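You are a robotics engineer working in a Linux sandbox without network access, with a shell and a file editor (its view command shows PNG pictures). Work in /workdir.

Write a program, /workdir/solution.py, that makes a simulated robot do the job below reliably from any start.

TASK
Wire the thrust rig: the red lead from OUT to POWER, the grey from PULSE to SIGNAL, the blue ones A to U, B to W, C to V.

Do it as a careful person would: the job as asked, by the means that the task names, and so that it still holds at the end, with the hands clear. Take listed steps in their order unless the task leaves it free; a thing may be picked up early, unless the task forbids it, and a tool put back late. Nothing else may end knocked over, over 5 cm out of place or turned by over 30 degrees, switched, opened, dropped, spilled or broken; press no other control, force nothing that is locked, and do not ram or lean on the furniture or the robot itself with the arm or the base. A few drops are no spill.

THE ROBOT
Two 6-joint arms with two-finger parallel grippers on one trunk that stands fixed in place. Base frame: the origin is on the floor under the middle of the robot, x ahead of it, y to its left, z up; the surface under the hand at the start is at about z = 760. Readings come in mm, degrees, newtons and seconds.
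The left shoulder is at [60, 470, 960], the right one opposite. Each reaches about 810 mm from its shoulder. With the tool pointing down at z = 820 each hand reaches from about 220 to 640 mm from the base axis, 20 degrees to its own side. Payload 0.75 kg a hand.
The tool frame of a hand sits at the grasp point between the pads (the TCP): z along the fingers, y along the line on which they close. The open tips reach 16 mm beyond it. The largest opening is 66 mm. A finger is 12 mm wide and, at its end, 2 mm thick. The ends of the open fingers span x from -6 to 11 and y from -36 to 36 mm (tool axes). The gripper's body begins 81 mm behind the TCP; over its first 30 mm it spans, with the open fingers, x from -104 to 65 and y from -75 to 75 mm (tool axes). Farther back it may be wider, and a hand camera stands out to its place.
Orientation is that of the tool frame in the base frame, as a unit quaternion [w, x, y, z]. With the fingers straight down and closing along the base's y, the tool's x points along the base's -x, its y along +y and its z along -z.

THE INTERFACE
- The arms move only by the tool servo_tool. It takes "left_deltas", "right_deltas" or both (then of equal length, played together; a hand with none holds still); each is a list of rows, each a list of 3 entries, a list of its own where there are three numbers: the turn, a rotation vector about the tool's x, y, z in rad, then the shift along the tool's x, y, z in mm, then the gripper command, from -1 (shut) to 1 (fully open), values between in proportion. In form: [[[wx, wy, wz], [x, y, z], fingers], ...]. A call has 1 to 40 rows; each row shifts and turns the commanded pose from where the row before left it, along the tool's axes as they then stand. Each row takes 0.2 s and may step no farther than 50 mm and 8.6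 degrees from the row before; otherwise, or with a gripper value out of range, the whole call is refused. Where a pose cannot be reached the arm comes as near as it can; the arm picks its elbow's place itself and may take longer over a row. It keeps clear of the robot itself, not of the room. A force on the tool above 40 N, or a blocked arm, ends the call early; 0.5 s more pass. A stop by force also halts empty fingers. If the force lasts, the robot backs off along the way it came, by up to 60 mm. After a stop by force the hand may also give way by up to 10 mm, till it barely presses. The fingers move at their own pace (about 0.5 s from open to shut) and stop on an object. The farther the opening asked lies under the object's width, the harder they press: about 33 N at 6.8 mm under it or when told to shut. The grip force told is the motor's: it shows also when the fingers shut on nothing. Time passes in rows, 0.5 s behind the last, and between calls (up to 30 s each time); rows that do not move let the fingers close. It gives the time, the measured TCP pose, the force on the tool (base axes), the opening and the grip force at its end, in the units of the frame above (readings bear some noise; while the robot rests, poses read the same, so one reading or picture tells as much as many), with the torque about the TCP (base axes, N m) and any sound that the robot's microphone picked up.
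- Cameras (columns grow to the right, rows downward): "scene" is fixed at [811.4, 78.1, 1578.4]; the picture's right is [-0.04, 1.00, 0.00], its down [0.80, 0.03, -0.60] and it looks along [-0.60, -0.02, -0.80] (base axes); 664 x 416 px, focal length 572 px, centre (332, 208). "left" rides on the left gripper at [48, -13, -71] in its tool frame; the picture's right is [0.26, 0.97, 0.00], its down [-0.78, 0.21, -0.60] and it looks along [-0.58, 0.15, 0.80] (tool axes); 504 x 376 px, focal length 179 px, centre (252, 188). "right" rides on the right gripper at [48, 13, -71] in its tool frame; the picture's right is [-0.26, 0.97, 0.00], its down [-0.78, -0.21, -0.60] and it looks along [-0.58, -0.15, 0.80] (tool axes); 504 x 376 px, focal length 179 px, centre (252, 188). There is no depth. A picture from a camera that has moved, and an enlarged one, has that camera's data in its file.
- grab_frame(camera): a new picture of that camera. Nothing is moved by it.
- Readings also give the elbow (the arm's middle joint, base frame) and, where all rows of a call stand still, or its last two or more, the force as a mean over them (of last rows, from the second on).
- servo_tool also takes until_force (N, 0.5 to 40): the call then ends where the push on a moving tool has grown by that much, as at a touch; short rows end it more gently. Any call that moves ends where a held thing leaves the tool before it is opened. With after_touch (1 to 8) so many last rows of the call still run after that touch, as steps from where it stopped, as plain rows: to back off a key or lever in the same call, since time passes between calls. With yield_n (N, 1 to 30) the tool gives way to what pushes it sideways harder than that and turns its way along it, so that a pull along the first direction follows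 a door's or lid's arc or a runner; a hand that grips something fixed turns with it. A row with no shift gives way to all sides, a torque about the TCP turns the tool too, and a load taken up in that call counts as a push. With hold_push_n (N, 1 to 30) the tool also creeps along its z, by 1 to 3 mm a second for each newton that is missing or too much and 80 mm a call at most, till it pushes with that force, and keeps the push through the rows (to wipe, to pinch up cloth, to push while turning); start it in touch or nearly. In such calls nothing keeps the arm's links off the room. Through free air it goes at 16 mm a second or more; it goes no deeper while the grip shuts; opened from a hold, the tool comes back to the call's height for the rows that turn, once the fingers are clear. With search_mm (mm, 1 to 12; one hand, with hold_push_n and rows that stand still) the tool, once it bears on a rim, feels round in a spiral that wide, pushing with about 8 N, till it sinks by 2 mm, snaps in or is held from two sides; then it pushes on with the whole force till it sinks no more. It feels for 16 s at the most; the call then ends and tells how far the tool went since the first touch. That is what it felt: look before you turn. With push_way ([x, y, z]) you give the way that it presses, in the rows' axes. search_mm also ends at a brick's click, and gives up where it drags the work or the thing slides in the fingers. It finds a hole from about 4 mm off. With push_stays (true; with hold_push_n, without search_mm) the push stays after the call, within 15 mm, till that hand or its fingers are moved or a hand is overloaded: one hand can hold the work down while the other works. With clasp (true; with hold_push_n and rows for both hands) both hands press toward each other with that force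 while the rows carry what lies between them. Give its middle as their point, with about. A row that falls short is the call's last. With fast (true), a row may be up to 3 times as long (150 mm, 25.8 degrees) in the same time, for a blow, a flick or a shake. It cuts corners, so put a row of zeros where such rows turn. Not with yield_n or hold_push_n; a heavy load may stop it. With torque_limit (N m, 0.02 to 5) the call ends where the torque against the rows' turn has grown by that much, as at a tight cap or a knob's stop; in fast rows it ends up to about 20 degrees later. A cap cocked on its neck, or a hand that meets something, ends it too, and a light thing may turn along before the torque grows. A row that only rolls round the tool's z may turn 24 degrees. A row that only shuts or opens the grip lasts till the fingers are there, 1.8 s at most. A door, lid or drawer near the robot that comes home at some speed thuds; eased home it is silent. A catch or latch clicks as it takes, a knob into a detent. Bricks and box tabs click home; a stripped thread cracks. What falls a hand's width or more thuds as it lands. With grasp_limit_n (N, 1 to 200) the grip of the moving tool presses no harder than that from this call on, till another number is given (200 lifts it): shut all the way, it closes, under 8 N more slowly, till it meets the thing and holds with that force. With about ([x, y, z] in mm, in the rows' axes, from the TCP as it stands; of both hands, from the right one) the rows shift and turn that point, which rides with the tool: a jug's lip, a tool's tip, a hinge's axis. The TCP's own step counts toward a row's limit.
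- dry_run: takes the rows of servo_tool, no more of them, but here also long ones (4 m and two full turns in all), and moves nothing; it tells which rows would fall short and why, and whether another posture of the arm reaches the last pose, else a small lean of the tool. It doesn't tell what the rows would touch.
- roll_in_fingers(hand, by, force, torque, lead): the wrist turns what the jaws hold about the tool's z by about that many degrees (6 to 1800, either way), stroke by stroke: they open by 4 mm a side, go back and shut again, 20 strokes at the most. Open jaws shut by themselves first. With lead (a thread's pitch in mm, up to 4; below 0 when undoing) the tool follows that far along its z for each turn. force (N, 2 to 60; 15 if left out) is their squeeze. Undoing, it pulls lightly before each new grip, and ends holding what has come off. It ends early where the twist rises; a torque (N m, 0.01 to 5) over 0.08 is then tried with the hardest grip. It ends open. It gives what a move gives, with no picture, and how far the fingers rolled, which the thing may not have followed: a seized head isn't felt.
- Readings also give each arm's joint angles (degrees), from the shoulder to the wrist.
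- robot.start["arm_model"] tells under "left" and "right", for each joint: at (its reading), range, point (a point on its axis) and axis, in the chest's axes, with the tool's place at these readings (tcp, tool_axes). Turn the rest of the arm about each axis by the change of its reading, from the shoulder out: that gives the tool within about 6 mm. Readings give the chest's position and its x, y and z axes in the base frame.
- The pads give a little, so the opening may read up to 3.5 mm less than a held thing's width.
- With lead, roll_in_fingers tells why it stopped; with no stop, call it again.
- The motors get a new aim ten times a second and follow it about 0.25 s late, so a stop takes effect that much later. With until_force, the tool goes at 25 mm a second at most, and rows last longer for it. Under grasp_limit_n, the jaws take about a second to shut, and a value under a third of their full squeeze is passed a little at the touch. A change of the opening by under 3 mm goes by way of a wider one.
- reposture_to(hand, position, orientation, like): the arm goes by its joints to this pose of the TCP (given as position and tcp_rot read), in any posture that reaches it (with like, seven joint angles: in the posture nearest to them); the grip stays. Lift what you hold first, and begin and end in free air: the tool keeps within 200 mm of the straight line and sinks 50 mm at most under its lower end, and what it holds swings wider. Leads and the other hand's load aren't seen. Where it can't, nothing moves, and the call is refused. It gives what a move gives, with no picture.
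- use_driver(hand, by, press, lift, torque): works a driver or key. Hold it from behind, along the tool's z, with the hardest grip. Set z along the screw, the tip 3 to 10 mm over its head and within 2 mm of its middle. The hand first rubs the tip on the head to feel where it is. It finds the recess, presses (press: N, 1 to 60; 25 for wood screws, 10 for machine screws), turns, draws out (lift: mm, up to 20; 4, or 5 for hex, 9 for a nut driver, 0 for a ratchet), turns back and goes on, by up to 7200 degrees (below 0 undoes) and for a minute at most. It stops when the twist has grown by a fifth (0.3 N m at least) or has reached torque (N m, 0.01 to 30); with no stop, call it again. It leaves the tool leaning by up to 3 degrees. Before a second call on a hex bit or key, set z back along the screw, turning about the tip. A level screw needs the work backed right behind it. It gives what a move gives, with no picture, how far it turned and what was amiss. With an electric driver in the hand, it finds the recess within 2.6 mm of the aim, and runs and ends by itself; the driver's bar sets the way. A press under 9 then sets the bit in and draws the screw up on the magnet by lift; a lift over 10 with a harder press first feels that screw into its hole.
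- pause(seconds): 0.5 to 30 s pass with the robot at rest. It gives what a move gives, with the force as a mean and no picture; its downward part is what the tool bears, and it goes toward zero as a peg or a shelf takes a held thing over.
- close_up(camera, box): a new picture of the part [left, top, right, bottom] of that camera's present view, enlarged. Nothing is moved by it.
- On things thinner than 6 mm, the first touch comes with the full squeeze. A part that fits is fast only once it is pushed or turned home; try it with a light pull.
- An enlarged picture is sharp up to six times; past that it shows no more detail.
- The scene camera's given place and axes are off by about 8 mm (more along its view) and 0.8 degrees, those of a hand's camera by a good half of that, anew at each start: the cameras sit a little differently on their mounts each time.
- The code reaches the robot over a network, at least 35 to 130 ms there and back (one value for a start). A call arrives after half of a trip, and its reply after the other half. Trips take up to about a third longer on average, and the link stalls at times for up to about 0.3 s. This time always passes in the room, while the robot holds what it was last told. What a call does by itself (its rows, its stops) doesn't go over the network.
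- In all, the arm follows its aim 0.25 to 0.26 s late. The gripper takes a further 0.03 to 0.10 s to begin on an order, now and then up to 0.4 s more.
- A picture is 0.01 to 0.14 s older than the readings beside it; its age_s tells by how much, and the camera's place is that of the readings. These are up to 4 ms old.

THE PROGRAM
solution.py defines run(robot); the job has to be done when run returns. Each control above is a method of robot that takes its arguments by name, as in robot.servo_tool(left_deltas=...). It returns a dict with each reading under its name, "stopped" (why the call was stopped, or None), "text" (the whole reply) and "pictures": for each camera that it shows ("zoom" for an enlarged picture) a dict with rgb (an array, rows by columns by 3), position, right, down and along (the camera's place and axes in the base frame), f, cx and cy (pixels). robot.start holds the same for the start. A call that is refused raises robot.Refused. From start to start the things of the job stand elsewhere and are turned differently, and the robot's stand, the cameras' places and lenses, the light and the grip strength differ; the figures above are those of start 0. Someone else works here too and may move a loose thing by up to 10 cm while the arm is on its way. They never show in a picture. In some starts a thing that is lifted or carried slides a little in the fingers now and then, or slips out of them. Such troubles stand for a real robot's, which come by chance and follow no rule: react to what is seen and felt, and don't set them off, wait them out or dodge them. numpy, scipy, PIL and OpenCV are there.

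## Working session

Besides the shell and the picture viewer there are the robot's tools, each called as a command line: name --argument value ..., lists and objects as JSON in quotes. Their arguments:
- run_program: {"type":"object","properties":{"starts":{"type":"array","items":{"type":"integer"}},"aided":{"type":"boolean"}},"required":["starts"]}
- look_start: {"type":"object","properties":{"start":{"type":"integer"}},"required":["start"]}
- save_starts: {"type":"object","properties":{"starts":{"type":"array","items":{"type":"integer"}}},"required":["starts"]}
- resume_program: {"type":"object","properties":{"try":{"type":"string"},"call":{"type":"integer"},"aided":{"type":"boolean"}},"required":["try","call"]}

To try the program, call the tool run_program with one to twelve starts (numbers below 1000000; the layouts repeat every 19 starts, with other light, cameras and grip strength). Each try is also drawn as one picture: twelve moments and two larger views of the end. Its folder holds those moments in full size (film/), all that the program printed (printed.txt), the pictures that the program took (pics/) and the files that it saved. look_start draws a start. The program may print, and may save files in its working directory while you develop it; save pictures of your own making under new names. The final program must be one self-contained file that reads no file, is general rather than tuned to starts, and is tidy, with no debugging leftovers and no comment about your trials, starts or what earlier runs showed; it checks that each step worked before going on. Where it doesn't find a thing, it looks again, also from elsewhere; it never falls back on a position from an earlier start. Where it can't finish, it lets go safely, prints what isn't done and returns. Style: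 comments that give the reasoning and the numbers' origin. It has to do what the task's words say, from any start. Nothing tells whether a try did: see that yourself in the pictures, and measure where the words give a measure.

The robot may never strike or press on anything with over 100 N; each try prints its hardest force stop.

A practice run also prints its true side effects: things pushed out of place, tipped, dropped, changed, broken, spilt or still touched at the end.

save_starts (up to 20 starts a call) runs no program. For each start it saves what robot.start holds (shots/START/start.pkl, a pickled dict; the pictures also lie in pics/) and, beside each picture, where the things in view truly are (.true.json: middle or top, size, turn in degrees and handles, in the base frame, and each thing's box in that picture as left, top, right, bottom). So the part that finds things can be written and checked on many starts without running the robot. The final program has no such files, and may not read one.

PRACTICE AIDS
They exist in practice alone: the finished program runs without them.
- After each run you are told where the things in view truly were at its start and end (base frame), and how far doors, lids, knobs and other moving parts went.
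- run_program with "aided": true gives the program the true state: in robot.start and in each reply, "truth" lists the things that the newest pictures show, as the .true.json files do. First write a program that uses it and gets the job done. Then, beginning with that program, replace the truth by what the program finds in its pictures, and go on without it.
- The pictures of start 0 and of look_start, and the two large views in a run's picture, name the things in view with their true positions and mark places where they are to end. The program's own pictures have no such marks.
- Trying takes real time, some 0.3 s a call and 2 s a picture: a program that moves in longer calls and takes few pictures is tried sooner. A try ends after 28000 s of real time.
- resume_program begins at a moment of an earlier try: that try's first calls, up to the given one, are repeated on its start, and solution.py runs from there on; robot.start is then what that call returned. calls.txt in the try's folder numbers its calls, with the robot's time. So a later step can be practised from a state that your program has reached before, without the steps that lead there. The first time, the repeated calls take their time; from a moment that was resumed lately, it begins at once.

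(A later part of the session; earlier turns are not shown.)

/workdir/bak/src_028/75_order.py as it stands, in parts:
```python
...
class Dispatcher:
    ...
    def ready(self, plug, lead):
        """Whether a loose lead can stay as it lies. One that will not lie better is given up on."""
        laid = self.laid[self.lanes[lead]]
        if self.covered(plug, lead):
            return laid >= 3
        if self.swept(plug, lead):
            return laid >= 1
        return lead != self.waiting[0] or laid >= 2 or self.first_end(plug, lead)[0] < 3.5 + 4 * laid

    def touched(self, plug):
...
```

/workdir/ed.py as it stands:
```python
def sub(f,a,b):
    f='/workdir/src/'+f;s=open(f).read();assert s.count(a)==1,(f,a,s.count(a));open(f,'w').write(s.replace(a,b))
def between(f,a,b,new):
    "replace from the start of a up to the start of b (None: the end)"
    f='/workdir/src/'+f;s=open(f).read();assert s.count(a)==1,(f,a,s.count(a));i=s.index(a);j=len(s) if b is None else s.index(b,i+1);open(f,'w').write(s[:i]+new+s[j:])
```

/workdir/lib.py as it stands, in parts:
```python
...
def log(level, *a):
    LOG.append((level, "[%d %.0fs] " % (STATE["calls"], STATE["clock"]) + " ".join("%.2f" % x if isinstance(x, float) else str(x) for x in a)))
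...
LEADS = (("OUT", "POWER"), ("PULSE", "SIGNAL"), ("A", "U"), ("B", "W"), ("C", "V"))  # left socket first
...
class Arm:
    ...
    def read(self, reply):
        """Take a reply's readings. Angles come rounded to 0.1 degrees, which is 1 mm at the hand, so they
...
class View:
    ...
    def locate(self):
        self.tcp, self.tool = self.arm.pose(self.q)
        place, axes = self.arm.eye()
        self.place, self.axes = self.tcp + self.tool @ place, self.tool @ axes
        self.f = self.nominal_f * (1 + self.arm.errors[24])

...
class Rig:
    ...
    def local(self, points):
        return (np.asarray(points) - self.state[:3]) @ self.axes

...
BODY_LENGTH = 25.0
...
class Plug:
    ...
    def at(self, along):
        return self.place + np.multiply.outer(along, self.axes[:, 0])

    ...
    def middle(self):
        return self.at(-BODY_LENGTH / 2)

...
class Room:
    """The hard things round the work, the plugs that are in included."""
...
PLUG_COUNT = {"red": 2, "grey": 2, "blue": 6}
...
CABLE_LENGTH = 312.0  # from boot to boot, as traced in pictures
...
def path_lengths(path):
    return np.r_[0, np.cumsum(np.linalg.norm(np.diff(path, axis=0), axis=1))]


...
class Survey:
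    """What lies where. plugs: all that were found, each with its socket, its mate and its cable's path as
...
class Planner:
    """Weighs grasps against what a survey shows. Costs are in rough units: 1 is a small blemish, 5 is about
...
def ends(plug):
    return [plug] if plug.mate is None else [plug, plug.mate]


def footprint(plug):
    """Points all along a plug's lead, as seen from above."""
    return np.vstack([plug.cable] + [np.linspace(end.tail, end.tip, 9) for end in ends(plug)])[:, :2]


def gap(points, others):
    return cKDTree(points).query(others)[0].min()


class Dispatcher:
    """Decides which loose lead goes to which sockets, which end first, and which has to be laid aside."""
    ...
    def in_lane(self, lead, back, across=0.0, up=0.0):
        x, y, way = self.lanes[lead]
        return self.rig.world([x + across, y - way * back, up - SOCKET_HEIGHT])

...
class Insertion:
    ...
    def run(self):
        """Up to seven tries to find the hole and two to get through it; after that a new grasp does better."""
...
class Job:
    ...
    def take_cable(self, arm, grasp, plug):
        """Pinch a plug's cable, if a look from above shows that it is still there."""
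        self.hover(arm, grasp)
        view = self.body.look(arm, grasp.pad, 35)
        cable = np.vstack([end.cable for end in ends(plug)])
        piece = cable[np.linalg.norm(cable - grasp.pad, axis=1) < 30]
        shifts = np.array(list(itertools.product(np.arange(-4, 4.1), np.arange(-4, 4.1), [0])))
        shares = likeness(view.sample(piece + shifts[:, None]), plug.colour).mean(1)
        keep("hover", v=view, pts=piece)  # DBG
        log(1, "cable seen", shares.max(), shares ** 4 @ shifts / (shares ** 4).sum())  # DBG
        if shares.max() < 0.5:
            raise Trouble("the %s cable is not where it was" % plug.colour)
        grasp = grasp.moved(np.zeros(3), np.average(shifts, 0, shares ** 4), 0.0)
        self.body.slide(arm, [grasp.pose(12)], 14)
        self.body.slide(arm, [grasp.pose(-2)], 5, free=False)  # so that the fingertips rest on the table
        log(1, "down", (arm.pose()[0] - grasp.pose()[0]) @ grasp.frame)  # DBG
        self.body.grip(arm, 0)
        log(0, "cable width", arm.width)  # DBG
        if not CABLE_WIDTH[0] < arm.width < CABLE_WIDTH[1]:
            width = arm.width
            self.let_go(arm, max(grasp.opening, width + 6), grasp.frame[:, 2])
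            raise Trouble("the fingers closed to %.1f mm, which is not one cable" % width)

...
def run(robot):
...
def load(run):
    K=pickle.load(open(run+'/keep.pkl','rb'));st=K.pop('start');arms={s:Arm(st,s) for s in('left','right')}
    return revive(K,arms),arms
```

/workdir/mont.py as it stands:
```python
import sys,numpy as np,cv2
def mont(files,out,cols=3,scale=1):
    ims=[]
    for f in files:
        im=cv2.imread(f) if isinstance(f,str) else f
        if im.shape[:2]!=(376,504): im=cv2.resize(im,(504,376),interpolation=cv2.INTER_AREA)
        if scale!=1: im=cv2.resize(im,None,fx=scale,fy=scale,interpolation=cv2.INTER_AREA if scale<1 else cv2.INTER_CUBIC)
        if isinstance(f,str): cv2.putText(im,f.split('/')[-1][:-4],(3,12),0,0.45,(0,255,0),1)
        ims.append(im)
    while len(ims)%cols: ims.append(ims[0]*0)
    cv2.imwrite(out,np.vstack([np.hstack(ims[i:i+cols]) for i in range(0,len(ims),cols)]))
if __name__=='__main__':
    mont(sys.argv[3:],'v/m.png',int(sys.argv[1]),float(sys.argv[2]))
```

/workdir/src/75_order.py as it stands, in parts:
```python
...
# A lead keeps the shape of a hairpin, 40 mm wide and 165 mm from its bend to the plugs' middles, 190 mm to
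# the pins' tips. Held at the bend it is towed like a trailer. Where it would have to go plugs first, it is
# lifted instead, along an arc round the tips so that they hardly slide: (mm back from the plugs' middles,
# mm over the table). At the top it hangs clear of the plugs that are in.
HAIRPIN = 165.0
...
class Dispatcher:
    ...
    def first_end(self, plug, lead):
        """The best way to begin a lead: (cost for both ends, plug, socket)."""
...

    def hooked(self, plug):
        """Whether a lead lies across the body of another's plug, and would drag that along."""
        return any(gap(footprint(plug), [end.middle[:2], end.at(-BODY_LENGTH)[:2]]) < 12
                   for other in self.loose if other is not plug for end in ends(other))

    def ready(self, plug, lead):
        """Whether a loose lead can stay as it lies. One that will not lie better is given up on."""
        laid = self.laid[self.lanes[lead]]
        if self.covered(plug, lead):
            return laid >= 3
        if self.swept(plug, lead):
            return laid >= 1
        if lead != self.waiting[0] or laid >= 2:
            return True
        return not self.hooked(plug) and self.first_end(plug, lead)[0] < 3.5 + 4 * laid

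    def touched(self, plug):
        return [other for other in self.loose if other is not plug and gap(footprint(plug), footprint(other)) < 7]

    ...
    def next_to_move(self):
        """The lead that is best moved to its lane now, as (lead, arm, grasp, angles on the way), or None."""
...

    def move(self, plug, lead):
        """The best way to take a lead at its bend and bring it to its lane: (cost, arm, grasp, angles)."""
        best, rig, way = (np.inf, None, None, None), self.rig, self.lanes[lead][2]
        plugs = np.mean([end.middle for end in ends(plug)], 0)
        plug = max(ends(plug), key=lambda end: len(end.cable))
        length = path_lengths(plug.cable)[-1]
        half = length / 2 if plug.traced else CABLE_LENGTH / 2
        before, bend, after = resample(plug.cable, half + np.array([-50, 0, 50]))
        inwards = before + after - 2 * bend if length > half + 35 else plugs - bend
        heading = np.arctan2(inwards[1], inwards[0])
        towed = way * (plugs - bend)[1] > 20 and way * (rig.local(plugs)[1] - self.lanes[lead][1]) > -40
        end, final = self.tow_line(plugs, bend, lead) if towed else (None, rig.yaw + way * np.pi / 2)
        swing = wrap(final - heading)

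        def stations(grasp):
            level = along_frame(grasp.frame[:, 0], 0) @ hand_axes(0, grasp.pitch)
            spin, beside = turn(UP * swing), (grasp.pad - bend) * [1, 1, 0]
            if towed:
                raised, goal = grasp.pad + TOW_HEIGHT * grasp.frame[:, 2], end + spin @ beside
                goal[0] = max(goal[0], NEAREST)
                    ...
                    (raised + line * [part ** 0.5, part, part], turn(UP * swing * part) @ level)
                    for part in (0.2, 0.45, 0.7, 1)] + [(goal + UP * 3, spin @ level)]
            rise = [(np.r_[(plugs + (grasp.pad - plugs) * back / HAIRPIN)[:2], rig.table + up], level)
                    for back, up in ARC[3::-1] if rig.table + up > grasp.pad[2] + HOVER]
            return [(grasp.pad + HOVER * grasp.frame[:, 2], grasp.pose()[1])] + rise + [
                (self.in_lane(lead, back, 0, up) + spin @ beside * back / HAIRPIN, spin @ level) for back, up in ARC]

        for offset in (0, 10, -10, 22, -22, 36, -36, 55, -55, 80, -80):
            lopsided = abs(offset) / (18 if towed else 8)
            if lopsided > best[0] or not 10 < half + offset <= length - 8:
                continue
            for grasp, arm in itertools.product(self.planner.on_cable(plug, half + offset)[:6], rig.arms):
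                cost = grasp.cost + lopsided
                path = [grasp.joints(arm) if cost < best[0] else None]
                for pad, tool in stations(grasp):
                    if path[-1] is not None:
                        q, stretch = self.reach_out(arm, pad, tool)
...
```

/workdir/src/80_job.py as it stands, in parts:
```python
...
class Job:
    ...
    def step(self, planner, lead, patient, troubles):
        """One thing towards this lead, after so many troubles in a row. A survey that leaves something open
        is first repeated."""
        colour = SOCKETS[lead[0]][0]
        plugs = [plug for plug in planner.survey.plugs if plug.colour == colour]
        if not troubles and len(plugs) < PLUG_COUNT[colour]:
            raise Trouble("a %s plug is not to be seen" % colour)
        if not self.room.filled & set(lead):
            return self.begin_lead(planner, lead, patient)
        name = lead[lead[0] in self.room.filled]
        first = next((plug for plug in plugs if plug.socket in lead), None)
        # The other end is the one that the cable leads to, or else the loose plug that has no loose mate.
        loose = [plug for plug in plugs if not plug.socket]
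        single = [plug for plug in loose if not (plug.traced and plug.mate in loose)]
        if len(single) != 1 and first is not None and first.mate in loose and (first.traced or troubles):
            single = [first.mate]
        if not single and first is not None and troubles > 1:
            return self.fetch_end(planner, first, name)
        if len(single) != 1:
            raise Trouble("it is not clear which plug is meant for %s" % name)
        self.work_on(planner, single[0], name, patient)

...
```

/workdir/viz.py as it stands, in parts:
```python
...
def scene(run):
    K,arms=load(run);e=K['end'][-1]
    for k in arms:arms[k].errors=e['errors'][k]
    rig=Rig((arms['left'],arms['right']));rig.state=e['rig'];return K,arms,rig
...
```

```bash
cd /workdir && mkdir -p cache && cat > ca.py <<'E'
"""cached surveys without their pictures"""
from viz import *
import pickle,re,os
def moves(run):
    return [(int(m[1]),m[2],m[3]) for m in re.finditer(r'\[(\d+) \d+s\] (TOW|LAY) (\w+)',open(run+'/log.txt').read())]
def fill(run):
    f='cache/'+run[5:]+'.pkl'
    if os.path.exists(f):return
    K,arms,rig=scene(run);out={}
    for call,kind,lead in moves(run):
        s=[s for s in K['survey'] if s['call']<=call][-1]
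        if len(s['filled'])>6:continue
        for v in s['views']:v.locate()
        S=Survey(rig,s['views'],set(s['filled']))
        out[call]=(S.plugs,S.points,s['filled'])
    for a in arms.values():
        for k in list(vars(a)):
            try:pickle.dumps(getattr(a,k))
            except Exception:print('drop',k);delattr(a,k)
    pickle.dump((rig,out),open(f,'wb'))
def planner(run,call):
    rig,out=pickle.load(open('cache/'+run[5:]+'.pkl','rb'))
    S=Survey.__new__(Survey);S.rig=rig;S.plugs,S.points,filled=out[call]
    room=Room(rig);room.filled=set(filled)
    return Planner(room,S,[])
if __name__=='__main__':
    import sys
    from multiprocessing import Pool
    with Pool(2) as p:p.map(fill,[r for a in sys.argv[1:] for r in sorted(glob.glob('runs/'+a))],1)
E
time python3 ca.py '025*' '024_start7[89]' '024_start8*' 030_start126 030_start122 030_start125; ls cache | wc -l
```

```text
22
real	7m43.197s
user	14m41.241s
sys	0m12.013s
```

```bash
cd /workdir && cat > sn.py <<'E'
from ca import *
for f in sorted(glob.glob('cache/*.pkl')):
    run='runs/'+f[6:-4];log_=open(run+'/log.txt').read()
    sv={int(m[1]):[(c,int(x),int(y)) for c,x,y in re.findall(r' ([rgb])[A-Z]*\((-?\d+),(-?\d+),',m[2])] for m in re.finditer(r'\[(\d+) \d+s\] SURVEY(.*)',log_)}
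    t=''
    for call,kind,name in moves(run):
        try:P=planner(run,call)
        except KeyError:continue
        rig=P.rig;D=Dispatcher(P,LEADS,collections.Counter());lead=[l for l in LEADS if l[0]==name][0];plug=D.roles[lead]
        nxt=np.array([p[1:] for p in sv[min(c for c in sv if c>call)]])
        plugs=np.mean([e.middle for e in ends(plug)],0)
        t+='\n     %d %s-%s'%(call,kind,name);n=0
        for o in D.loose:
            if o is plug:continue
            mv=max(np.linalg.norm(nxt-rig.local(e.middle)[:2],axis=1).min() for e in ends(o))
            path=np.vstack([np.linspace(e.middle,D.in_lane(lead,0)+e.middle-plugs,40) for e in ends(plug)])[:,:2]
            g=gap(footprint(plug),footprint(o));gc=gap(plug.cable[:,:2],footprint(o));gp=gap(path,footprint(o))
            d,i=cKDTree(o.cable[:,:2]).query(plug.cable[:,:2]);dz=(plug.cable[d<8,2]-o.cable[i[d<8],2]).mean() if (d<8).any() else 0
            if mv>8 or min(g,gp)<9:n+=1;t+=' | %s moved %3d  foot %3d cable %3d path %3d dz %.1f'%([l[0] for l in D.roles if D.roles[l] is o],mv,g,gc,gp,dz)
        if not n:t=t[:t.rfind('\n')]
    print(run[5:],'layout',int(run.split('start')[1])%19,' '.join(k.lower()+n for c,k,n in moves(run)),t)
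E
python3 sn.py
```

```text
024_start78 layout 2 layPULSE towB towOUT towC towC 
     119 TOW-B | ['A'] moved 142  foot   1 cable   1 path   1 dz 0.8
024_start79 layout 3 layPULSE towB towC towA towOUT towC 
     119 TOW-B | ['A'] moved   0  foot   0 cable   0 path   6 dz 0.6
024_start80 layout 4 towB towC towA layPULSE towOUT towC towC towC towC towC 
     82 TOW-B | ['C'] moved   1  foot   1 cable  24 path  12 dz 0.0
     118 TOW-C | ['A'] moved   0  foot   6 cable  39 path  19 dz 0.0
     190 LAY-PULSE | ['OUT'] moved   0  foot   0 cable   0 path   0 dz -2.6
     227 TOW-OUT | ['PULSE'] moved   1  foot   7 cable   8 path  12 dz 0.0
024_start81 layout 5 towB towC towA towOUT layPULSE towC 
     118 TOW-C | ['A'] moved   1  foot   0 cable  35 path  14 dz 0.0
     226 LAY-PULSE | ['OUT'] moved   1  foot   3 cable   3 path   8 dz 1.3
024_start82 layout 6 towB layPULSE towOUT towC towC 
     82 TOW-B | ['C'] moved  66  foot  39 cable  41 path  30 dz 0.0 | ['A'] moved  64  foot   0 cable   5 path   1 dz -14.1
     191 TOW-C | ['A'] moved  21  foot   6 cable  52 path  15 dz 0.0
024_start83 layout 7 layPULSE towB towC towA towOUT towC 
     119 TOW-B | ['C'] moved   1  foot   1 cable  29 path  14 dz 0.0
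     155 TOW-C | ['A'] moved   0  foot   1 cable   1 path   1 dz 2.6
024_start84 layout 8 layPULSE towOUT towB towC towC towC 
     155 TOW-B | ['C'] moved   1  foot   1 cable   1 path   2 dz 3.5
     191 TOW-C | ['A'] moved   0  foot   0 cable  35 path  13 dz 0.0
     225 TOW-C | ['B'] moved   2  foot   8 cable   8 path  33 dz 0.0 | ['A'] moved   1  foot   1 cable  35 path  14 dz 0.0
025_start85 layout 9 layPULSE towC towB towA towOUT towC 
025_start86 layout 10 towB towC towA layPULSE towOUT towC 
     82 TOW-B | ['C'] moved  69  foot   1 cable   1 path   1 dz 3.8
     118 TOW-C | ['B'] moved   0  foot   2 cable   2 path  17 dz 0.0
     190 LAY-PULSE | ['OUT'] moved   1  foot   0 cable   0 path  29 dz 3.4
     227 TOW-OUT | ['PULSE'] moved   0  foot   4 cable  45 path  24 dz 0.0
025_start87 layout 11 layPULSE towC towB towA towOUT towC 
     119 TOW-C | ['B'] moved 102  foot   0 cable   0 path   1 dz 2.2
     155 TOW-B | ['C'] moved  38  foot   1 cable   1 path  35 dz 0.0
025_start88 layout 12 layPULSE towB towOUT towC layA towC 
     119 TOW-B | ['C'] moved  18  foot  25 cable  25 path  46 dz 0.0 | ['A'] moved 160  foot   0 cable   0 path   2 dz 4.6
     155 TOW-OUT | ['C'] moved  39  foot 307 cable 307 path 277 dz 0.0
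     191 TOW-C | ['A'] moved   2  foot   0 cable  37 path   4 dz 0.0
     429 LAY-A | ['B'] moved   1  foot   2 cable   2 path 121 dz 0.0 | ['C'] moved   1  foot   6 cable   6 path 149 dz 0.0
025_start89 layout 13 towB towC towA layPULSE towOUT towC 
     82 TOW-B | ['C'] moved   0  foot   1 cable   1 path   1 dz -8.3
     154 TOW-A | ['PULSE'] moved   1  foot   1 cable  36 path  16 dz 0.0
025_start90 layout 14 layPULSE towB towC towA towOUT towOUT towC 
     119 TOW-B | ['A'] moved   1  foot   0 cable  40 path  19 dz 0.0
     155 TOW-C | ['A'] moved   1  foot   0 cable  36 path  14 dz 0.0
025_start91 layout 15 towB towC towA layPULSE towOUT towC 
     154 TOW-A | ['PULSE'] moved   0  foot   2 cable  36 path  15 dz 0.0
025_start92 layout 16 towB towC layPULSE towA towC 
     82 TOW-B | ['A'] moved   0  foot   4 cable   8 path   9 dz 0.0
     154 LAY-PULSE | ['A'] moved   4  foot   1 cable   1 path 148 dz 0.0
     191 TOW-A | ['OUT'] moved   0  foot   7 cable  53 path  32 dz 0.0
025_start93 layout 17 layPULSE towB towC towOUT towC 
     119 TOW-B | ['A'] moved   0  foot   1 cable  38 path  18 dz 0.0
     155 TOW-C | ['A'] moved   0  foot   1 cable  34 path  15 dz 0.0
025_start94 layout 18 layPULSE towC towB towA towOUT towC 
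     119 TOW-C | ['A'] moved   0  foot   3 cable  49 path  28 dz 0.0 | ['B'] moved   0  foot   1 cable   1 path  40 dz -2.0
025_start95 layout 0 towB towA layPULSE towOUT towC towC 
     227 TOW-C | ['A'] moved   0  foot   6 cable  22 path  13 dz 0.0
025_start96 layout 1 towB towC towA layPULSE towOUT towC 
     82 TOW-B | ['A'] moved   1  foot   8 cable  28 path  16 dz 0.0
030_start122 layout 8 layPULSE towOUT towC layB towC 
     155 TOW-C | ['A'] moved   0  foot   0 cable  34 path  13 dz 0.0 | ['B'] moved  97  foot   1 cable   1 path   0 dz -2.7
     496 LAY-B | ['C'] moved   3  foot   0 cable   0 path  13 dz -0.0
030_start125 layout 11 layPULSE towC towB towA towOUT towB 
     119 TOW-C | ['B'] moved 100  foot   0 cable   0 path   1 dz 2.6
     155 TOW-B | ['C'] moved  39  foot   1 cable   1 path  32 dz -5.0
     565 TOW-B | ['C'] moved   1  foot   2 cable   2 path  49 dz 1.7
030_start126 layout 12 layPULSE towB towOUT towC layA towA layA towC towB layC 
     119 TOW-B | ['A'] moved 158  foot   1 cable   1 path   1 dz 6.1 | ['C'] moved  18  foot  26 cable  26 path  45 dz 0.0
     427 LAY-A | ['B'] moved  12  foot   2 cable   2 path 122 dz 0.0 | ['C'] moved   2  foot   3 cable   3 path 144 dz 0.0
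     463 TOW-A | ['C'] moved  19  foot  45 cable  45 path 197 dz 0.0
     586 TOW-C | ['B'] moved   1  foot   0 cable   0 path  19 dz 0.2 | ['A'] moved   1  foot   1 cable 226 path   0 dz 0.0
```

```bash
cd /workdir && for p in '021*' '023*' '024*' '025*' '029*' '030*'; do python3 lg.py "$p"; done > /tmp/all.txt; grep -oE "[0-9]+:(lay|tow)-[A-Z]+(c[0-9]+)? (<[0-9]+ [a-z]+ [a-z0-9]+ [a-z(]+)?" /tmp/all.txt | sed -E 's/^[0-9]+://; s/c[0-9]+//; s/<[0-9]+/</' | sort | uniq -c; grep -c thud runs/02[1-9]*/log.txt runs/030*/log.txt | grep -v ":0"; awk 'NF{s=$1; sub(/.*start/,"",s); print s%19, $0}' /tmp/all.txt | sort -n | grep -E "^(2|6|7|8|10|11|12|13) " | sed -E 's/[0-9]+:(OUT|POWER|SIGNAL|PULSE)\([^ ]*//g; s/\([-0-9]+,[-0-9]+\)//g; s/[0-9]+://g; s/<[0-9]+ row [^>]*FORCE>/F/g; s/the fingers closed to//g; s/, which[^>]*//g; s/ +/ /g; s/END.*//' | cut -c1-230
```

```text
      6 lay-A 
      1 lay-A < a blue plug
      1 lay-A < row 20 (right
      1 lay-A < row 35 (right
      1 lay-A < row 40 (right
      1 lay-A < row 8 (right
      4 lay-A < the fingers closed
      1 lay-B 
      2 lay-C 
      1 lay-C < row 12 (right
     54 lay-PULSE 
     38 tow-A 
      1 tow-A < a blue plug
      1 tow-A < a red plug
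     55 tow-B 
      1 tow-B < the fingers closed
    104 tow-C 
      1 tow-C < a blue plug
      1 tow-C < right hand out
      6 tow-C < the fingers closed
     56 tow-OUT 
runs/030_start173/log.txt:1
2 024_start78 lay-PULSE tow-B tow-OUT tow-C A+ U+ {533 PUSH A -2.65 right 21} B+ W+ tow-C C+ V+ 
2 029_start97 lay-PULSE tow-B tow-OUT tow-C HARD-PULSE4/2/4 <387 row 11 (left hand): the held thing left the > HARD-PULSE10/5/3 A+ U+ B+ W+ tow-C C+ V+ 
2 030_start116 lay-PULSE tow-B tow-OUT tow-C {329 PUSH POWER -1.17 left -14} lay-Ac2 <477 0.0 mm> lay-Ac1 tow-A A+ U+ B+ W+ {778 PUSH W -2.66 right 0} tow-C C+ V+ 
2 030_start135 lay-PULSE tow-B tow-OUT tow-C lay-Ac2 <441 0.0 mm> lay-Ac4 <475 0.0 mm> lay-Ac1 tow-A A+ U+ B+ W {751 REGRIP W}+ tow-C C+ V+ 
2 030_start154 lay-PULSE tow-B tow-OUT tow-C lay-Ac2 <453 row 8 (right hand): the held thing left the > tow-A lay-Ac1 Uc2+ A+ B+ W+ {757 PUSH PULSE -3.07 left 0} tow-C C+ V+ 
2 030_start173 lay-PULSE tow-B tow-OUT tow-C lay-Ac2 <438 0.0 mm> lay-Ac2 tow-B tow-C A+ Uc1+ Wc2+ B+ {772 PUSH U -2.70 right 0} lay-Cc1 C+ V+ 
6 023_start63 tow-B lay-PULSE tow-OUT tow-Cc3 F* F <471 the plug does not go in> A F F** <627 the plug does not go in> A <666 16.5 mm> lay-A F HARD-A9/9/5 U+ Ac1+ B+ W+ tow-C C F+try1 {1064 PUSH C -3.65 right 14} V+ 
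6 024_start82 tow-B lay-PULSE tow-OUT tow-Cc3 A+ U+ B+ W+ tow-C C+ V+ 
6 030_start120 tow-B tow-Cc2 lay-PULSE tow-OUT lay-A A+ U+ B+ W+ tow-C C {740 REGRIP C}+ V+ 
7 023_start64 lay-PULSE tow-B tow-C tow-A tow-OUT A+ U+ B+ W+ tow-C C+ V+ 
7 024_start83 lay-PULSE tow-B tow-C tow-A tow-OUT A+ U+ B+ W+ tow-C C+ V+ 
8 023_start65 lay-PULSE tow-OUT tow-C Uc3+ A+ B+ HARD-W7/7/13 Wc7 <559 13.7 mm> HARD-W8/8/13 Wc8 <595 13.7 mm> HARD-W18/19/13 W+ lay-C C+ V+ 
8 024_start84 lay-PULSE tow-OUT tow-B tow-C <200 0.0 mm> tow-Cc1 Uc3+ A {540 REGRIP A}+ B+ W+ tow-C C+ V+ 
8 030_start122 lay-PULSE tow-OUT tow-C Uc3+ A+ lay-Bc5 B+ W+ tow-C C+ V+ 
10 023_start67 tow-B tow-C tow-A lay-PULSE tow-OUT HARD-PULSE6/6/4 A+ U+ B+ W+ tow-C C+ V+ 
10 025_start86 tow-B tow-C tow-A lay-PULSE tow-OUT HARD-PULSE4/3/4 A+ U+ B+ W+ tow-C C+ V+ 
11 021_start49 lay-PULSE tow-C tow-Bc1 <164 0.0 mm> tow-B tow-A tow-OUTc2 U+ A+ B+ W+ tow-C C+ V+ {875 PUSH W -0.95 right 0} {885 PULLED W 4 11.14 pop} {913 LOST W} HARD-W5/7/22 Wc5 <924 13.7 mm> HARD-W9/11/26 Wc9+ 
11 023_start68 lay-PULSE tow-C <128 0.0 mm> tow-C tow-Bc1 tow-A tow-OUTc1 F F* F F <541 the plug does not go in> U F F F F F* F <668 the plug does not go in> A+ U+ B+ W+ tow-C {944 PUSH W -2.79 right 0} C F F F F* F <1032 the plug
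11 025_start87 lay-PULSE tow-C tow-B tow-A tow-OUTc1 {387 REGRIP SIGNAL}+ {445 REGRIP PULSE}+ A+ U+ Bc1 <591 the right arm does not reach [418. 40. 808.> W+ B+ tow-C C+ V+ {855 PUSH V -2.91 right 0} 
11 030_start125 lay-PULSE tow-C tow-Bc1 tow-A tow-OUTc1 U+ A+ tow-B B+ W+ V+ {753 PUSH V -2.80 right 7} Cc1+ 
12 021_start50 lay-PULSE tow-B tow-OUT tow-Cc2 Ac1+ U+ B+try1 W+ tow-C C+ V+try2 {898 PUSH U 0.19 right 0} {909 PULLED U 8 15.44 pop} {937 LOST U} Uc2 <946 row 11 (right hand): the held thing left the> HARD-U16/17/10 Uc3+ 
12 023_start69 lay-PULSE tow-B tow-OUT lay-Ac4 tow-C A+ U+ <570 a blue plug unseen> B+ <646 a blue plug unseen> W+ <721 a blue plug unseen> tow-C <782 a blue plug unseen> C+ <857 a blue plug unseen> Vc4 <893 0.0 mm> Vc4 <920 the b
12 025_start88 lay-PULSE tow-B tow-OUT tow-Cc1 lay-Ac2 <437 row 40 (right hand): the held thing left the> Uc2+ A+ B+ W {640 REGRIP W}+ tow-C C+ V+ 
12 030_start126 lay-PULSE tow-B tow-OUT tow-Cc2 lay-Ac2 <435 row 35 (right hand): the held thing left the> tow-A <499 a blue plug unseen> lay-Ac2 <561 a blue plug unseen> tow-C U+ HARD-Ainf/inf/4 F Ac1+ <758 a blue plug unseen> to
13 021_start51 tow-B tow-C tow-A lay-PULSE tow-OUT <270 the left wrist is at its limit> <305 the left wrist is at its limit> <340 the left wrist is at its limit> <375 the left wrist is at its limit> <410 the left wrist is at its l
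13 023_start70 tow-B tow-C tow-A lay-PULSE tow-OUT HARD-OUTinf/2/3 {504 PUSH PULSE -2.72 left 0} A+ U+ B+ W+ tow-C C+ V+ 
13 025_start89 tow-B tow-C tow-A lay-PULSE tow-OUT HARD-OUTinf/2/3 HARD-OUTinf/6/5 A+ U+ B+ W+ {740 PUSH W -2.87 right 0} tow-C Cc1+ V {888 REGRIP V}+ 
13 030_start127 tow-B tow-C tow-A lay-PULSE tow-OUT HARD-OUTinf/2/3 A {529 REGRIP A}+ U+ B+ W+ tow-C Cc1+ V+ Traceback (most recent call last):
  File "/workdir/lg.py", line 5, in <module>
    for l in open(d+'/log.txt'):
             ~~~~^^^^^^^^^^^^^^
FileNotFoundError: [Errno 2] No such file or directory: 'runs/021_start54/log.txt'
```

```bash
cd /workdir && sed -n '/def pair/,$p' src/60_survey.py; grep -h -B1 -E "PLUG|HARD|FETCH" runs/02[1-9]*/log.txt runs/030*/log.txt | grep SURVEY | grep -E " [rgb][A-Z]+\([^)]*L[0-9]+/0\)" | sed -E 's/,[-0-9.]+\|[-0-9]+ s[0-9.]+//g' | cut -c1-300
```

```text
def pairings(items):
    """All ways to pair the items off; of an odd number, one stays single."""
    if len(items) < 2:
        return [[]]
    ways = [[(items[0], mate)] + rest for mate in items[1:] for rest in pairings([k for k in items[1:] if k != mate])]
    return ways + (pairings(items[1:]) if len(items) % 2 else [])


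def resample(path, along=None):
    """The points at these distances along a path; by default one every 3 mm."""
    lengths = path_lengths(path)
    along = np.linspace(0, lengths[-1], int(lengths[-1] / 3) + 1) if along is None else along
    return np.stack([np.interp(along, lengths, path[:, k]) for k in range(3)], -1)


class Survey:
    """What lies where. plugs: all that were found, each with its socket, its mate and its cable's path as
    far as it has them. points: places along all cables."""

    def __init__(self, rig, views, filled):
        self.rig, self.views, self.plugs = rig, views, []
        self.clouds = {}  # DBG
        masks = {view: behind_fingers(view, 2.0) for view in views}
        self.hidden = lambda view, points: ((pixel_values(masks[view], view.project(points)) > 0)
                                            | behind_boxes(rig.local(view.place), rig.local(points) - [3, 0, 0]))
        points = []
        for colour, volume in carve(rig, views).items():
            plugs = self.find_plugs(colour, volume, filled)
            cloud, sure = centre_points(volume)
            cloud = rig.world(cloud)
            self.clouds[colour] = cloud[sure]  # DBG
            cable = np.all([plug.distance(cloud) > 2 for plug in plugs] + [np.ones_like(sure)], 0)
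            if plugs:
                self.pair(plugs, cloud[cable], sure[cable])
            cloud = cloud[cable & sure]
            points += [plug.cable for k, plug in enumerate(plugs) if plug.mate not in plugs[:k]]
            # The cloud has phantoms between parallel cables, so it counts only if the traces are not complete.
            if sum(plug.traced for plug in plugs) < PLUG_COUNT[colour]:
                points.append(cloud[cKDTree(np.vstack(points + [np.zeros(3)])).query(cloud)[0] > 5])
            self.plugs += plugs
        self.points = np.vstack(points)

    def fit(self, guess, spread):
        views = sorted(self.views, key=lambda view: np.linalg.norm(view.place - guess.middle))[:5]
        return fit_plug(guess, views, spread, (3, 2, 2, 1.5, 1.5), self.hidden)

    def holds_plug(self, name):
        """Whether the space before a socket has its plug's colour: over 0.7 of it if so, else under 0.25."""
        colour, along = SOCKETS[name]
        core = self.rig.world([[x, along + y, 0] for x in (-10, -14, -18, -22) for y in (-3, 0, 3)])
        shown = {view: view.inside(view.project(core)) & ~self.hidden(view, core) for view in self.views}
        seen = np.concatenate([likeness(view.sample([core])[0], colour)[shown[view]] for view in self.views])
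        return seen.sum() >= 0.45 * len(seen)

    def find_plugs(self, colour, volume, filled):
        rig, plugs = self.rig, []
        for name in SOCKETS:
            if name in filled and SOCKETS[name][0] == colour and self.holds_plug(name):
                # It went in at some roll, and a tug on its cable may have drawn it out by a few millimetres.
                guesses = [Plug(colour, rig.socket(name) - out * rig.axes[:, 0], rig.axes @ turn([roll * DEG, 0, 0]))
                           for out in (0, 6) for roll in (0, -30, 30)]
                best = max((self.fit(guess, [4, 0.7, 0.7, 15, 1, 1]) for guess in guesses), key=lambda fit: fit.support)
                plugs.append(best if best.support > 0.3 else guesses[0])
                plugs[-1].socket = name
        loose = []
        for middle, heading in plug_guesses(volume):
            plug = self.fit(lying_plug(colour, rig.world(middle), heading + rig.yaw), [3, 3, 4, 5, 8, 10])
            if plug.support < 0.5:  # a metal pin can pass for a grey cable
                flipped = self.fit(lying_plug(colour, plug.middle, plug.heading + np.pi), [3, 3, 4, 5, 8, 10])
                plug = flipped if flipped.support > plug.support + 0.15 else plug
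            support = plug.support
            if plug.middle[2] < rig.table + BODY_HALF + 2 and np.abs(plug.axes[2, :2]).max() < 9 * DEG:
                # As good as flat on the table, which is surer than what the pictures say of height and tilt.
                plug = lying_plug(colour, np.r_[plug.middle[:2], rig.table + BODY_HALF], plug.heading)
            plug.support = support
            loose.append(plug)
        # A plug that few views see leaves phantoms in the air along their rays, so what lies low counts more.
        for plug in sorted(loose, key=lambda plug: plug.middle[2] / 100 - plug.support):
            apart = all(np.linalg.norm(plug.middle - other.middle) > (21 if other.socket else 11) for other in plugs)
            if plug.support > 0.3 and apart:
                plugs.append(plug)
        self.rejected = getattr(self, "rejected", []) + [p for p in loose if p not in plugs[:PLUG_COUNT[colour]]]  # DBG
        return plugs[:PLUG_COUNT[colour]]

    def pair(self, plugs, points, sure):
        """Which plugs share a cable: the pairing whose traces are smooth, as long as a cable, and leave no
        cable over. Plugs that were put in as a pair are taken to be one unless the pictures clearly object."""
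        traces = trace_cables(points, sure, plugs)

        def cost(pairing):
            total, gaps = 0.0, np.full(len(points), np.inf)
            for i, j in pairing:
                total -= 100 * ((plugs[i].socket, plugs[j].socket) in LEADS)
                if (i, j) not in traces:
                    total += 200
                    continue
                bends, path = traces[i, j]
                total += min(bends, 200)
                gaps = np.minimum(gaps, cKDTree(path).query(points)[0])
            return total + 0.5 * (gaps[sure] > 9).sum()

        ranked = sorted(pairings(list(range(len(plugs)))), key=cost)
        self.margin = cost(ranked[1]) - cost(ranked[0]) if len(ranked) > 1 else np.inf  # DBG
        mates = dict(ranked[0] + [pair[::-1] for pair in ranked[0]])
        for k, plug in enumerate(plugs):
            plug.mate = plugs[mates[k]] if k in mates else None
            bends, path = traces.get((k, mates.get(k)), (np.inf, None))
            plug.traced = bends < 200 and abs(path_lengths(path)[-1] - CABLE_LENGTH) < 35
            plug.cable = resample(path if plug.traced else traces[k, k][1])
            plug.bends = traces.get((k, mates.get(k)), [0])[0]  # DBG
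0 [593 720s] SURVEY m137 rOUT(-12,245 L99/0) rPOWER(-13,84 L93/0) gSIGNAL(-12,42 L314/28) g(-118,248 L314/28) b(-95,-44 L314/28) b(-150,-59 L314/28) b(-17,-299 L312/28) b(-108,-274 L312/27) b(-71,-298 L312/28) b(-171,-281 L312/27)
0 [424 564s] SURVEY m424 rss356 rPOWER(-12,84 L163/0) r(-110,205 L142/0) g(-162,336 L244/0) b(-16,-297 L311/26) b(-73,-295 L311/26) b(-89,-84 L311/32) b(-120,-272 L311/23) b(-184,-282 L311/23) b(-143,-71 L311/32)
0 [708 956s] SURVEY m46 rss403 rOUT(-12,244 L311/40) rPOWER(-12,83 L311/40) gPULSE(-12,154 L313/25) gSIGNAL(-12,41 L313/25) bU(-14,-151 L139/0) b(-156,-275 L311/33) b(-63,-313 L282/0) b(-92,-269 L311/33)
0 [959 1268s] SURVEY m1 rss403 rOUT(-12,245 L311/37) rPOWER(-12,83 L311/37) gPULSE(-12,154 L314/24) gSIGNAL(-12,41 L314/24) bA(-12,0 L314/46) bB(-12,-42 L313/34) bU(-11,-151 L138/0) b(-71,-292 L314/46) b(-107,-252 L313/34)
0 [1096 1432s] SURVEY m87 rss404 rOUT(-12,245 L311/30) rPOWER(-12,83 L311/30) gPULSE(-12,154 L314/22) gSIGNAL(-11,41 L314/22) bB(-12,-42 L314/22) bU(-11,-151 L189/0) bW(-12,-239 L314/22) b(-93,-281 L314/25) b(-110,15 L314/25)
0 [1181 1527s] SURVEY m43 rss420 rOUT(-12,245 L311/32) rPOWER(-12,83 L311/32) gPULSE(-12,155 L313/21) gSIGNAL(-12,41 L313/21) bB(-12,-42 L313/24) bU(-11,-151 L141/0) bW(-12,-240 L313/24) b(-94,-280 L313/58) b(-120,-17 L313/58)
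0 [1206 1552s] SURVEY m52 rss420 rOUT(-12,245 L311/33) rPOWER(-12,83 L311/33) gPULSE(-12,154 L314/21) gSIGNAL(-12,41 L314/21) bB(-12,-42 L314/25) bU(-12,-151 L173/0) bW(-12,-239 L314/25) b(-94,-280 L314/41) b(-121,-17 L314/41)
0 [1231 1577s] SURVEY m46 rss420 rOUT(-12,245 L311/42) rPOWER(-12,83 L311/42) gPULSE(-12,154 L313/20) gSIGNAL(-12,41 L313/20) bB(-12,-42 L314/22) bU(-11,-151 L173/0) bW(-12,-239 L314/22) b(-93,-280 L314/46) b(-121,-17 L314/46)
0 [1256 1602s] SURVEY m39 rss420 rOUT(-12,244 L312/35) rPOWER(-12,83 L312/35) gPULSE(-12,155 L313/24) gSIGNAL(-12,41 L313/24) bB(-12,-42 L314/17) bU(-11,-151 L143/0) bW(-12,-239 L314/17) b(-94,-280 L315/65) b(-121,-17 L315/65)
0 [1382 1749s] SURVEY m47 rss435 rOUT(-12,244 L311/35) rPOWER(-12,83 L311/35) gPULSE(-12,155 L313/21) gSIGNAL(-12,41 L313/21) bB(-12,-42 L312/57) bC(-13,-84 L309/75) bU(-11,-151 L137/0) bW(-12,-240 L312/57) b(-94,-282 L309/75)
0 [1442 1822s] SURVEY m52 rss440 rOUT(-12,244 L312/37) rPOWER(-12,83 L312/37) gPULSE(-12,155 L313/21) gSIGNAL(-12,41 L313/21) bB(-12,-42 L312/55) bC(-13,-84 L312/39) bU(-11,-151 L139/0) bW(-12,-240 L312/55) b(-164,-161 L312/39)
```

```bash
cd /workdir && python3 - <<'E'
from ed import *
sub('75_order.py','''    def hooked(self, plug):
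        """Whether a lead lies across the body of another's plug, and would drag that along."""
        return any(gap(footprint(plug), [end.middle[:2], end.at(-BODY_LENGTH)[:2]]) < 12
                   for other in self.loose if other is not plug for end in ends(other))

''','')
sub('75_order.py','''        if lead != self.waiting[0] or laid >= 2:
            return True
        return not self.hooked(plug) and self.first_end(plug, lead)[0] < 3.5 + 4 * laid
''','''        return lead != self.waiting[0] or laid >= 2 or self.first_end(plug, lead)[0] < 3.5 + 4 * laid
''')
sub('75_order.py','''    def move(self, plug, lead):
        """The best way to take a lead at its bend and bring it to its lane: (cost, arm, grasp, angles)."""
''','''    def rakes(self, plug, lead):
        """Whether a lead lies on top of another one, whose cable its plugs would rake along if it were towed."""
        shift = self.in_lane(lead, 0) - np.mean([end.middle for end in ends(plug)], 0)
        tracks = np.vstack([np.linspace(end.middle, end.middle + shift, 50) for end in ends(plug)])[:, :2]
        for other in self.touched(plug):
            apart, nearest = cKDTree(other.cable[:, :2]).query(plug.cable[:, :2])
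            higher = (plug.cable - other.cable[nearest])[apart < 8, 2]  # seen to about 1.5 mm
            if len(higher) and higher.mean() > -1.5 and gap(tracks, footprint(other)) < 5:
                return True
        return False

    def move(self, plug, lead):
        """The best way to bring a lead to its lane: (cost, arm, grasp, angles)."""
        usual = self.by_the_bend(plug, lead, may_tow=True)
        lifted = self.by_the_bend(plug, lead, may_tow=False) if self.rakes(plug, lead) else usual
        return lifted if lifted[0] < 3 else usual

    def by_the_bend(self, plug, lead, may_tow):
        """As move. A lead that is lifted off its middle hangs askew and comes down twisted, so that costs more."""
''')
sub('75_order.py','''        towed = way * (plugs - bend)[1] > 20 and way * (rig.local(plugs)[1] - self.lanes[lead][1]) > -40
''','''        towed = may_tow and way * (plugs - bend)[1] > 20 and way * (rig.local(plugs)[1] - self.lanes[lead][1]) > -40
''')
sub('75_order.py','(18 if towed else 8)','(18 if towed else 6)')
sub('75_order.py','''# the pins' tips. Held at the bend it is towed like a trailer. Where it would have to go plugs first, it is
# lifted instead, along an arc round the tips so that they hardly slide: (mm back from the plugs' middles,
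# mm over the table). At the top it hangs clear of the plugs that are in.''','''# the pins' tips. Held at the bend it is towed like a trailer. Where it would have to go plugs first or across
# another lead, it is lifted instead, along an arc round the tips so that they hardly slide: (mm back from the
# plugs' middles, mm over the table). At the top it hangs clear of the plugs that are in.''')
sub('80_job.py','''        single = [plug for plug in loose if not (plug.traced and plug.mate in loose)]
''','''        single = [plug for plug in loose if not (plug.traced and plug.mate in loose)]
        if first is not None and len(plugs) < PLUG_COUNT[colour]:  # a single one may belong to the hidden plug
            left_over = CABLE_LENGTH - path_lengths(first.cable)[-1]
            single = [plug for plug in single if plug.traced or path_lengths(plug.cable)[-1] < left_over + 60]
''')
E
python3 build.py dbg; cat > nm.py <<'E'
from ca import *
from multiprocessing import Pool
def one(f):
    run='runs/'+f[6:-4];t='';laid=collections.Counter()
    for call,kind,name in moves(run):
        try:P=planner(run,call)
        except KeyError:continue
        if P.room.filled:continue
        D=Dispatcher(P,LEADS,laid);rk=[l[0] for l,p in D.roles.items() if D.rakes(p,l)]
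        if rk:
            m=D.next_to_move()
            t+='\n    %d was %s-%s rakes %s -> %s'%(call,kind,name,[(n,round(D.by_the_bend(p,l,False)[0],1)) for l,p in D.roles.items() for n in rk if l[0]==n],m and ("TOW" if len(m[3])==6 else "LAY",m[0][0],m[1].side,round(m[2].cost,1)))
        laid[D.lanes[[l for l in LEADS if l[0]==name][0]]]+=1
    return '%s layout %d%s'%(run[5:],int(run.split('start')[1])%19,t)
with Pool(2) as p:print('\n'.join(p.map(one,sorted(glob.glob('cache/*.pkl')),1)))
E
python3 nm.py | sed 's/np.float64//g'
```

```text
024_start78 layout 2
    82 was LAY-PULSE rakes [('B', (0.1))] -> ('LAY', 'PULSE', 'left', (0.0))
    119 was TOW-B rakes [('B', (0.1))] -> ('LAY', 'B', 'right', (0.0))
024_start79 layout 3
024_start80 layout 4
024_start81 layout 5
024_start82 layout 6
024_start83 layout 7
    82 was LAY-PULSE rakes [('C', (0.0))] -> ('LAY', 'PULSE', 'left', (0.0))
    119 was TOW-B rakes [('C', (0.0))] -> ('TOW', 'B', 'right', (0.0))
    155 was TOW-C rakes [('C', (0.0))] -> ('LAY', 'C', 'right', (0.0))
024_start84 layout 8
    82 was LAY-PULSE rakes [('B', (1.3))] -> ('LAY', 'PULSE', 'left', (0.0))
    119 was TOW-OUT rakes [('B', (1.0))] -> ('TOW', 'OUT', 'left', (0.8))
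    155 was TOW-B rakes [('B', (0.6))] -> ('TOW', 'C', 'right', (0.0))
025_start85 layout 9
025_start86 layout 10
    82 was TOW-B rakes [('B', (0.0))] -> ('LAY', 'B', 'right', (0.0))
025_start87 layout 11
    82 was LAY-PULSE rakes [('C', (0.0))] -> ('LAY', 'PULSE', 'left', (0.0))
    119 was TOW-C rakes [('C', (0.0))] -> ('LAY', 'C', 'right', (0.0))
    191 was TOW-A rakes [('C', (0.9))] -> ('TOW', 'A', 'right', (0.0))
    227 was TOW-OUT rakes [('C', (0.9))] -> ('TOW', 'OUT', 'left', (1.5))
025_start88 layout 12
    82 was LAY-PULSE rakes [('B', (1.7))] -> ('LAY', 'PULSE', 'left', (0.0))
    119 was TOW-B rakes [('B', (1.7))] -> ('TOW', 'C', 'right', (0.8))
025_start89 layout 13
    82 was TOW-B rakes [('C', (1.7))] -> ('TOW', 'B', 'right', (0.0))
025_start90 layout 14
025_start91 layout 15
025_start92 layout 16
025_start93 layout 17
025_start94 layout 18
    82 was LAY-PULSE rakes [('B', (0.0))] -> ('LAY', 'PULSE', 'left', (0.0))
    119 was TOW-C rakes [('B', (0.0))] -> ('TOW', 'C', 'right', (0.0))
025_start95 layout 0
025_start96 layout 1
030_start122 layout 8
    82 was LAY-PULSE rakes [('B', (0.6))] -> ('LAY', 'PULSE', 'left', (0.0))
    119 was TOW-OUT rakes [('B', (1.1))] -> ('TOW', 'OUT', 'left', (0.8))
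    155 was TOW-C rakes [('B', (1.2))] -> ('TOW', 'C', 'right', (0.0))
030_start125 layout 11
    82 was LAY-PULSE rakes [('C', (0.0))] -> ('LAY', 'PULSE', 'left', (0.0))
    119 was TOW-C rakes [('C', (0.0))] -> ('LAY', 'C', 'right', (0.0))
    155 was TOW-B rakes [('C', (0.9))] -> ('TOW', 'B', 'right', (0.9))
030_start126 layout 12
    82 was LAY-PULSE rakes [('B', (1.7))] -> ('LAY', 'PULSE', 'left', (0.0))
    119 was TOW-B rakes [('B', (1.7))] -> ('TOW', 'C', 'right', (0.8))
```

```bash
cd /workdir && python3 - <<'E'
from ed import *
between('75_order.py','    def rakes(self','    def by_the_bend','''    def raked(self, plug, lead):
        """The leads that this one crosses and that its plugs would rake along if it were towed: for each, how
        much higher this one lies at the crossing. That is seen to about 1.5 mm."""
        shift = self.in_lane(lead, 0) - np.mean([end.middle for end in ends(plug)], 0)
        tracks = np.vstack([np.linspace(end.middle, end.middle + shift, 50) for end in ends(plug)])[:, :2]
        for other in self.touched(plug):
            apart, nearest = cKDTree(other.cable[:, :2]).query(plug.cable[:, :2])
            if apart.min() < 8 and gap(tracks, footprint(other)) < 5:
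                yield (plug.cable - other.cable[nearest])[apart < 8, 2].mean()

    def move(self, plug, lead):
        """The best way to bring a lead to its lane: (cost, arm, grasp, angles). Of two that lie across each other,
        the upper one is lifted off if it can be; dragging the lower one out counts as a fault."""
        heights = list(self.raked(plug, lead))
        cost, *way = self.by_the_bend(plug, lead, may_tow=True)
        options = [(cost + 3 * len(heights), *way)]
        if heights and min(heights) > -1.5:
            options.append(self.by_the_bend(plug, lead, may_tow=False))
        return min(options, key=lambda option: option[0])

''')
E
grep -n "def by_the_bend" src/75_order.py; python3 build.py dbg; sed -i 's/D.rakes(p,l)/list(D.raked(p,l))/; s/(n,round(D.by_the_bend(p,l,False)\[0\],1))/(n,np.round(list(D.raked(p,l)),1).tolist(),round(D.by_the_bend(p,l,False)[0],1))/' nm.py; python3 nm.py | sed 's/np.float64//g' | grep -B1 was | grep -v '^--'
```

```text
187:    def by_the_bend(self, plug, lead, may_tow):
024_start78 layout 2
    82 was LAY-PULSE rakes [('B', [3.0], (0.1))] -> ('LAY', 'PULSE', 'left', (0.0))
    119 was TOW-B rakes [('B', [0.8], (0.1))] -> ('LAY', 'B', 'right', (0.0))
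024_start80 layout 4
    82 was TOW-B rakes [('PULSE', [-3.1], (0.4))] -> ('TOW', 'B', 'right', (0.0))
    118 was TOW-C rakes [('PULSE', [-3.1], (0.4))] -> ('TOW', 'C', 'right', (0.8))
    154 was TOW-A rakes [('PULSE', [-2.7], (0.4))] -> ('TOW', 'A', 'right', (0.0))
    190 was LAY-PULSE rakes [('PULSE', [-2.6], (0.4))] -> ('LAY', 'PULSE', 'left', (0.0))
024_start82 layout 6
    82 was TOW-B rakes [('B', [-14.1], (0.1))] -> ('TOW', 'C', 'right', (0.0))
024_start83 layout 7
    82 was LAY-PULSE rakes [('A', [-2.0], (0.3)), ('C', [2.2], (0.0))] -> ('LAY', 'PULSE', 'left', (0.0))
    119 was TOW-B rakes [('A', [-2.4], (0.3)), ('C', [2.3], (0.0))] -> ('TOW', 'B', 'right', (0.0))
    155 was TOW-C rakes [('A', [-2.8], (3.9)), ('C', [2.6], (0.0))] -> ('LAY', 'C', 'right', (0.0))
024_start84 layout 8
    82 was LAY-PULSE rakes [('B', [2.9], (1.3)), ('C', [-3.3], (0.1))] -> ('LAY', 'PULSE', 'left', (0.0))
    119 was TOW-OUT rakes [('B', [2.9], (1.0)), ('C', [-3.2], (0.1))] -> ('TOW', 'OUT', 'left', (0.8))
    155 was TOW-B rakes [('B', [3.5], (0.6)), ('C', [-3.7], (0.1))] -> ('LAY', 'B', 'right', (0.5))
025_start86 layout 10
    82 was TOW-B rakes [('OUT', [-3.5], (0.1)), ('B', [3.8], (0.0)), ('C', [-3.6], (3.7))] -> ('LAY', 'B', 'right', (0.0))
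    118 was TOW-C rakes [('OUT', [-3.9], (0.1))] -> ('TOW', 'C', 'right', (0.7))
    154 was TOW-A rakes [('OUT', [-3.8], (0.1))] -> ('TOW', 'A', 'right', (0.0))
    190 was LAY-PULSE rakes [('OUT', [-3.4], (0.1))] -> ('LAY', 'PULSE', 'left', (0.8))
025_start87 layout 11
    82 was LAY-PULSE rakes [('C', [2.8], (0.0))] -> ('LAY', 'PULSE', 'left', (0.0))
    119 was TOW-C rakes [('C', [2.2], (0.0))] -> ('LAY', 'C', 'right', (0.0))
    191 was TOW-A rakes [('C', [-0.7], (0.9))] -> ('TOW', 'A', 'right', (0.0))
    227 was TOW-OUT rakes [('C', [-0.6], (0.9))] -> ('TOW', 'OUT', 'left', (1.5))
025_start88 layout 12
    82 was LAY-PULSE rakes [('B', [4.4], (1.7))] -> ('LAY', 'PULSE', 'left', (0.0))
    119 was TOW-B rakes [('B', [4.6], (1.7))] -> ('TOW', 'C', 'right', (0.8))
025_start89 layout 13
    82 was TOW-B rakes [('B', [-8.3], (0.1)), ('C', [7.5], (1.7))] -> ('LAY', 'C', 'right', (0.0))
025_start94 layout 18
    82 was LAY-PULSE rakes [('B', [1.5], (0.0))] -> ('LAY', 'PULSE', 'left', (0.0))
    119 was TOW-C rakes [('B', [1.8], (0.0))] -> ('TOW', 'C', 'right', (0.0))
030_start122 layout 8
    82 was LAY-PULSE rakes [('B', [3.5], (0.6)), ('C', [-3.9], (0.1))] -> ('LAY', 'PULSE', 'left', (0.0))
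    119 was TOW-OUT rakes [('B', [2.0], (1.1)), ('C', [-2.7], (0.1))] -> ('TOW', 'OUT', 'left', (0.8))
    155 was TOW-C rakes [('B', [2.0], (1.2)), ('C', [-2.7], (0.1))] -> ('LAY', 'B', 'right', (1.1))
030_start125 layout 11
    82 was LAY-PULSE rakes [('C', [2.5], (0.0))] -> ('LAY', 'PULSE', 'left', (0.0))
    119 was TOW-C rakes [('C', [2.6], (0.0))] -> ('LAY', 'C', 'right', (0.0))
    155 was TOW-B rakes [('C', [5.0], (0.9))] -> ('TOW', 'B', 'right', (0.9))
    191 was TOW-A rakes [('C', [-1.9], (0.9))] -> ('TOW', 'A', 'right', (0.0))
    227 was TOW-OUT rakes [('C', [-2.2], (0.9))] -> ('TOW', 'OUT', 'left', (1.3))
030_start126 layout 12
    82 was LAY-PULSE rakes [('B', [6.1], (1.7))] -> ('LAY', 'PULSE', 'left', (0.0))
    119 was TOW-B rakes [('B', [6.1], (1.7))] -> ('TOW', 'C', 'right', (0.8))
```

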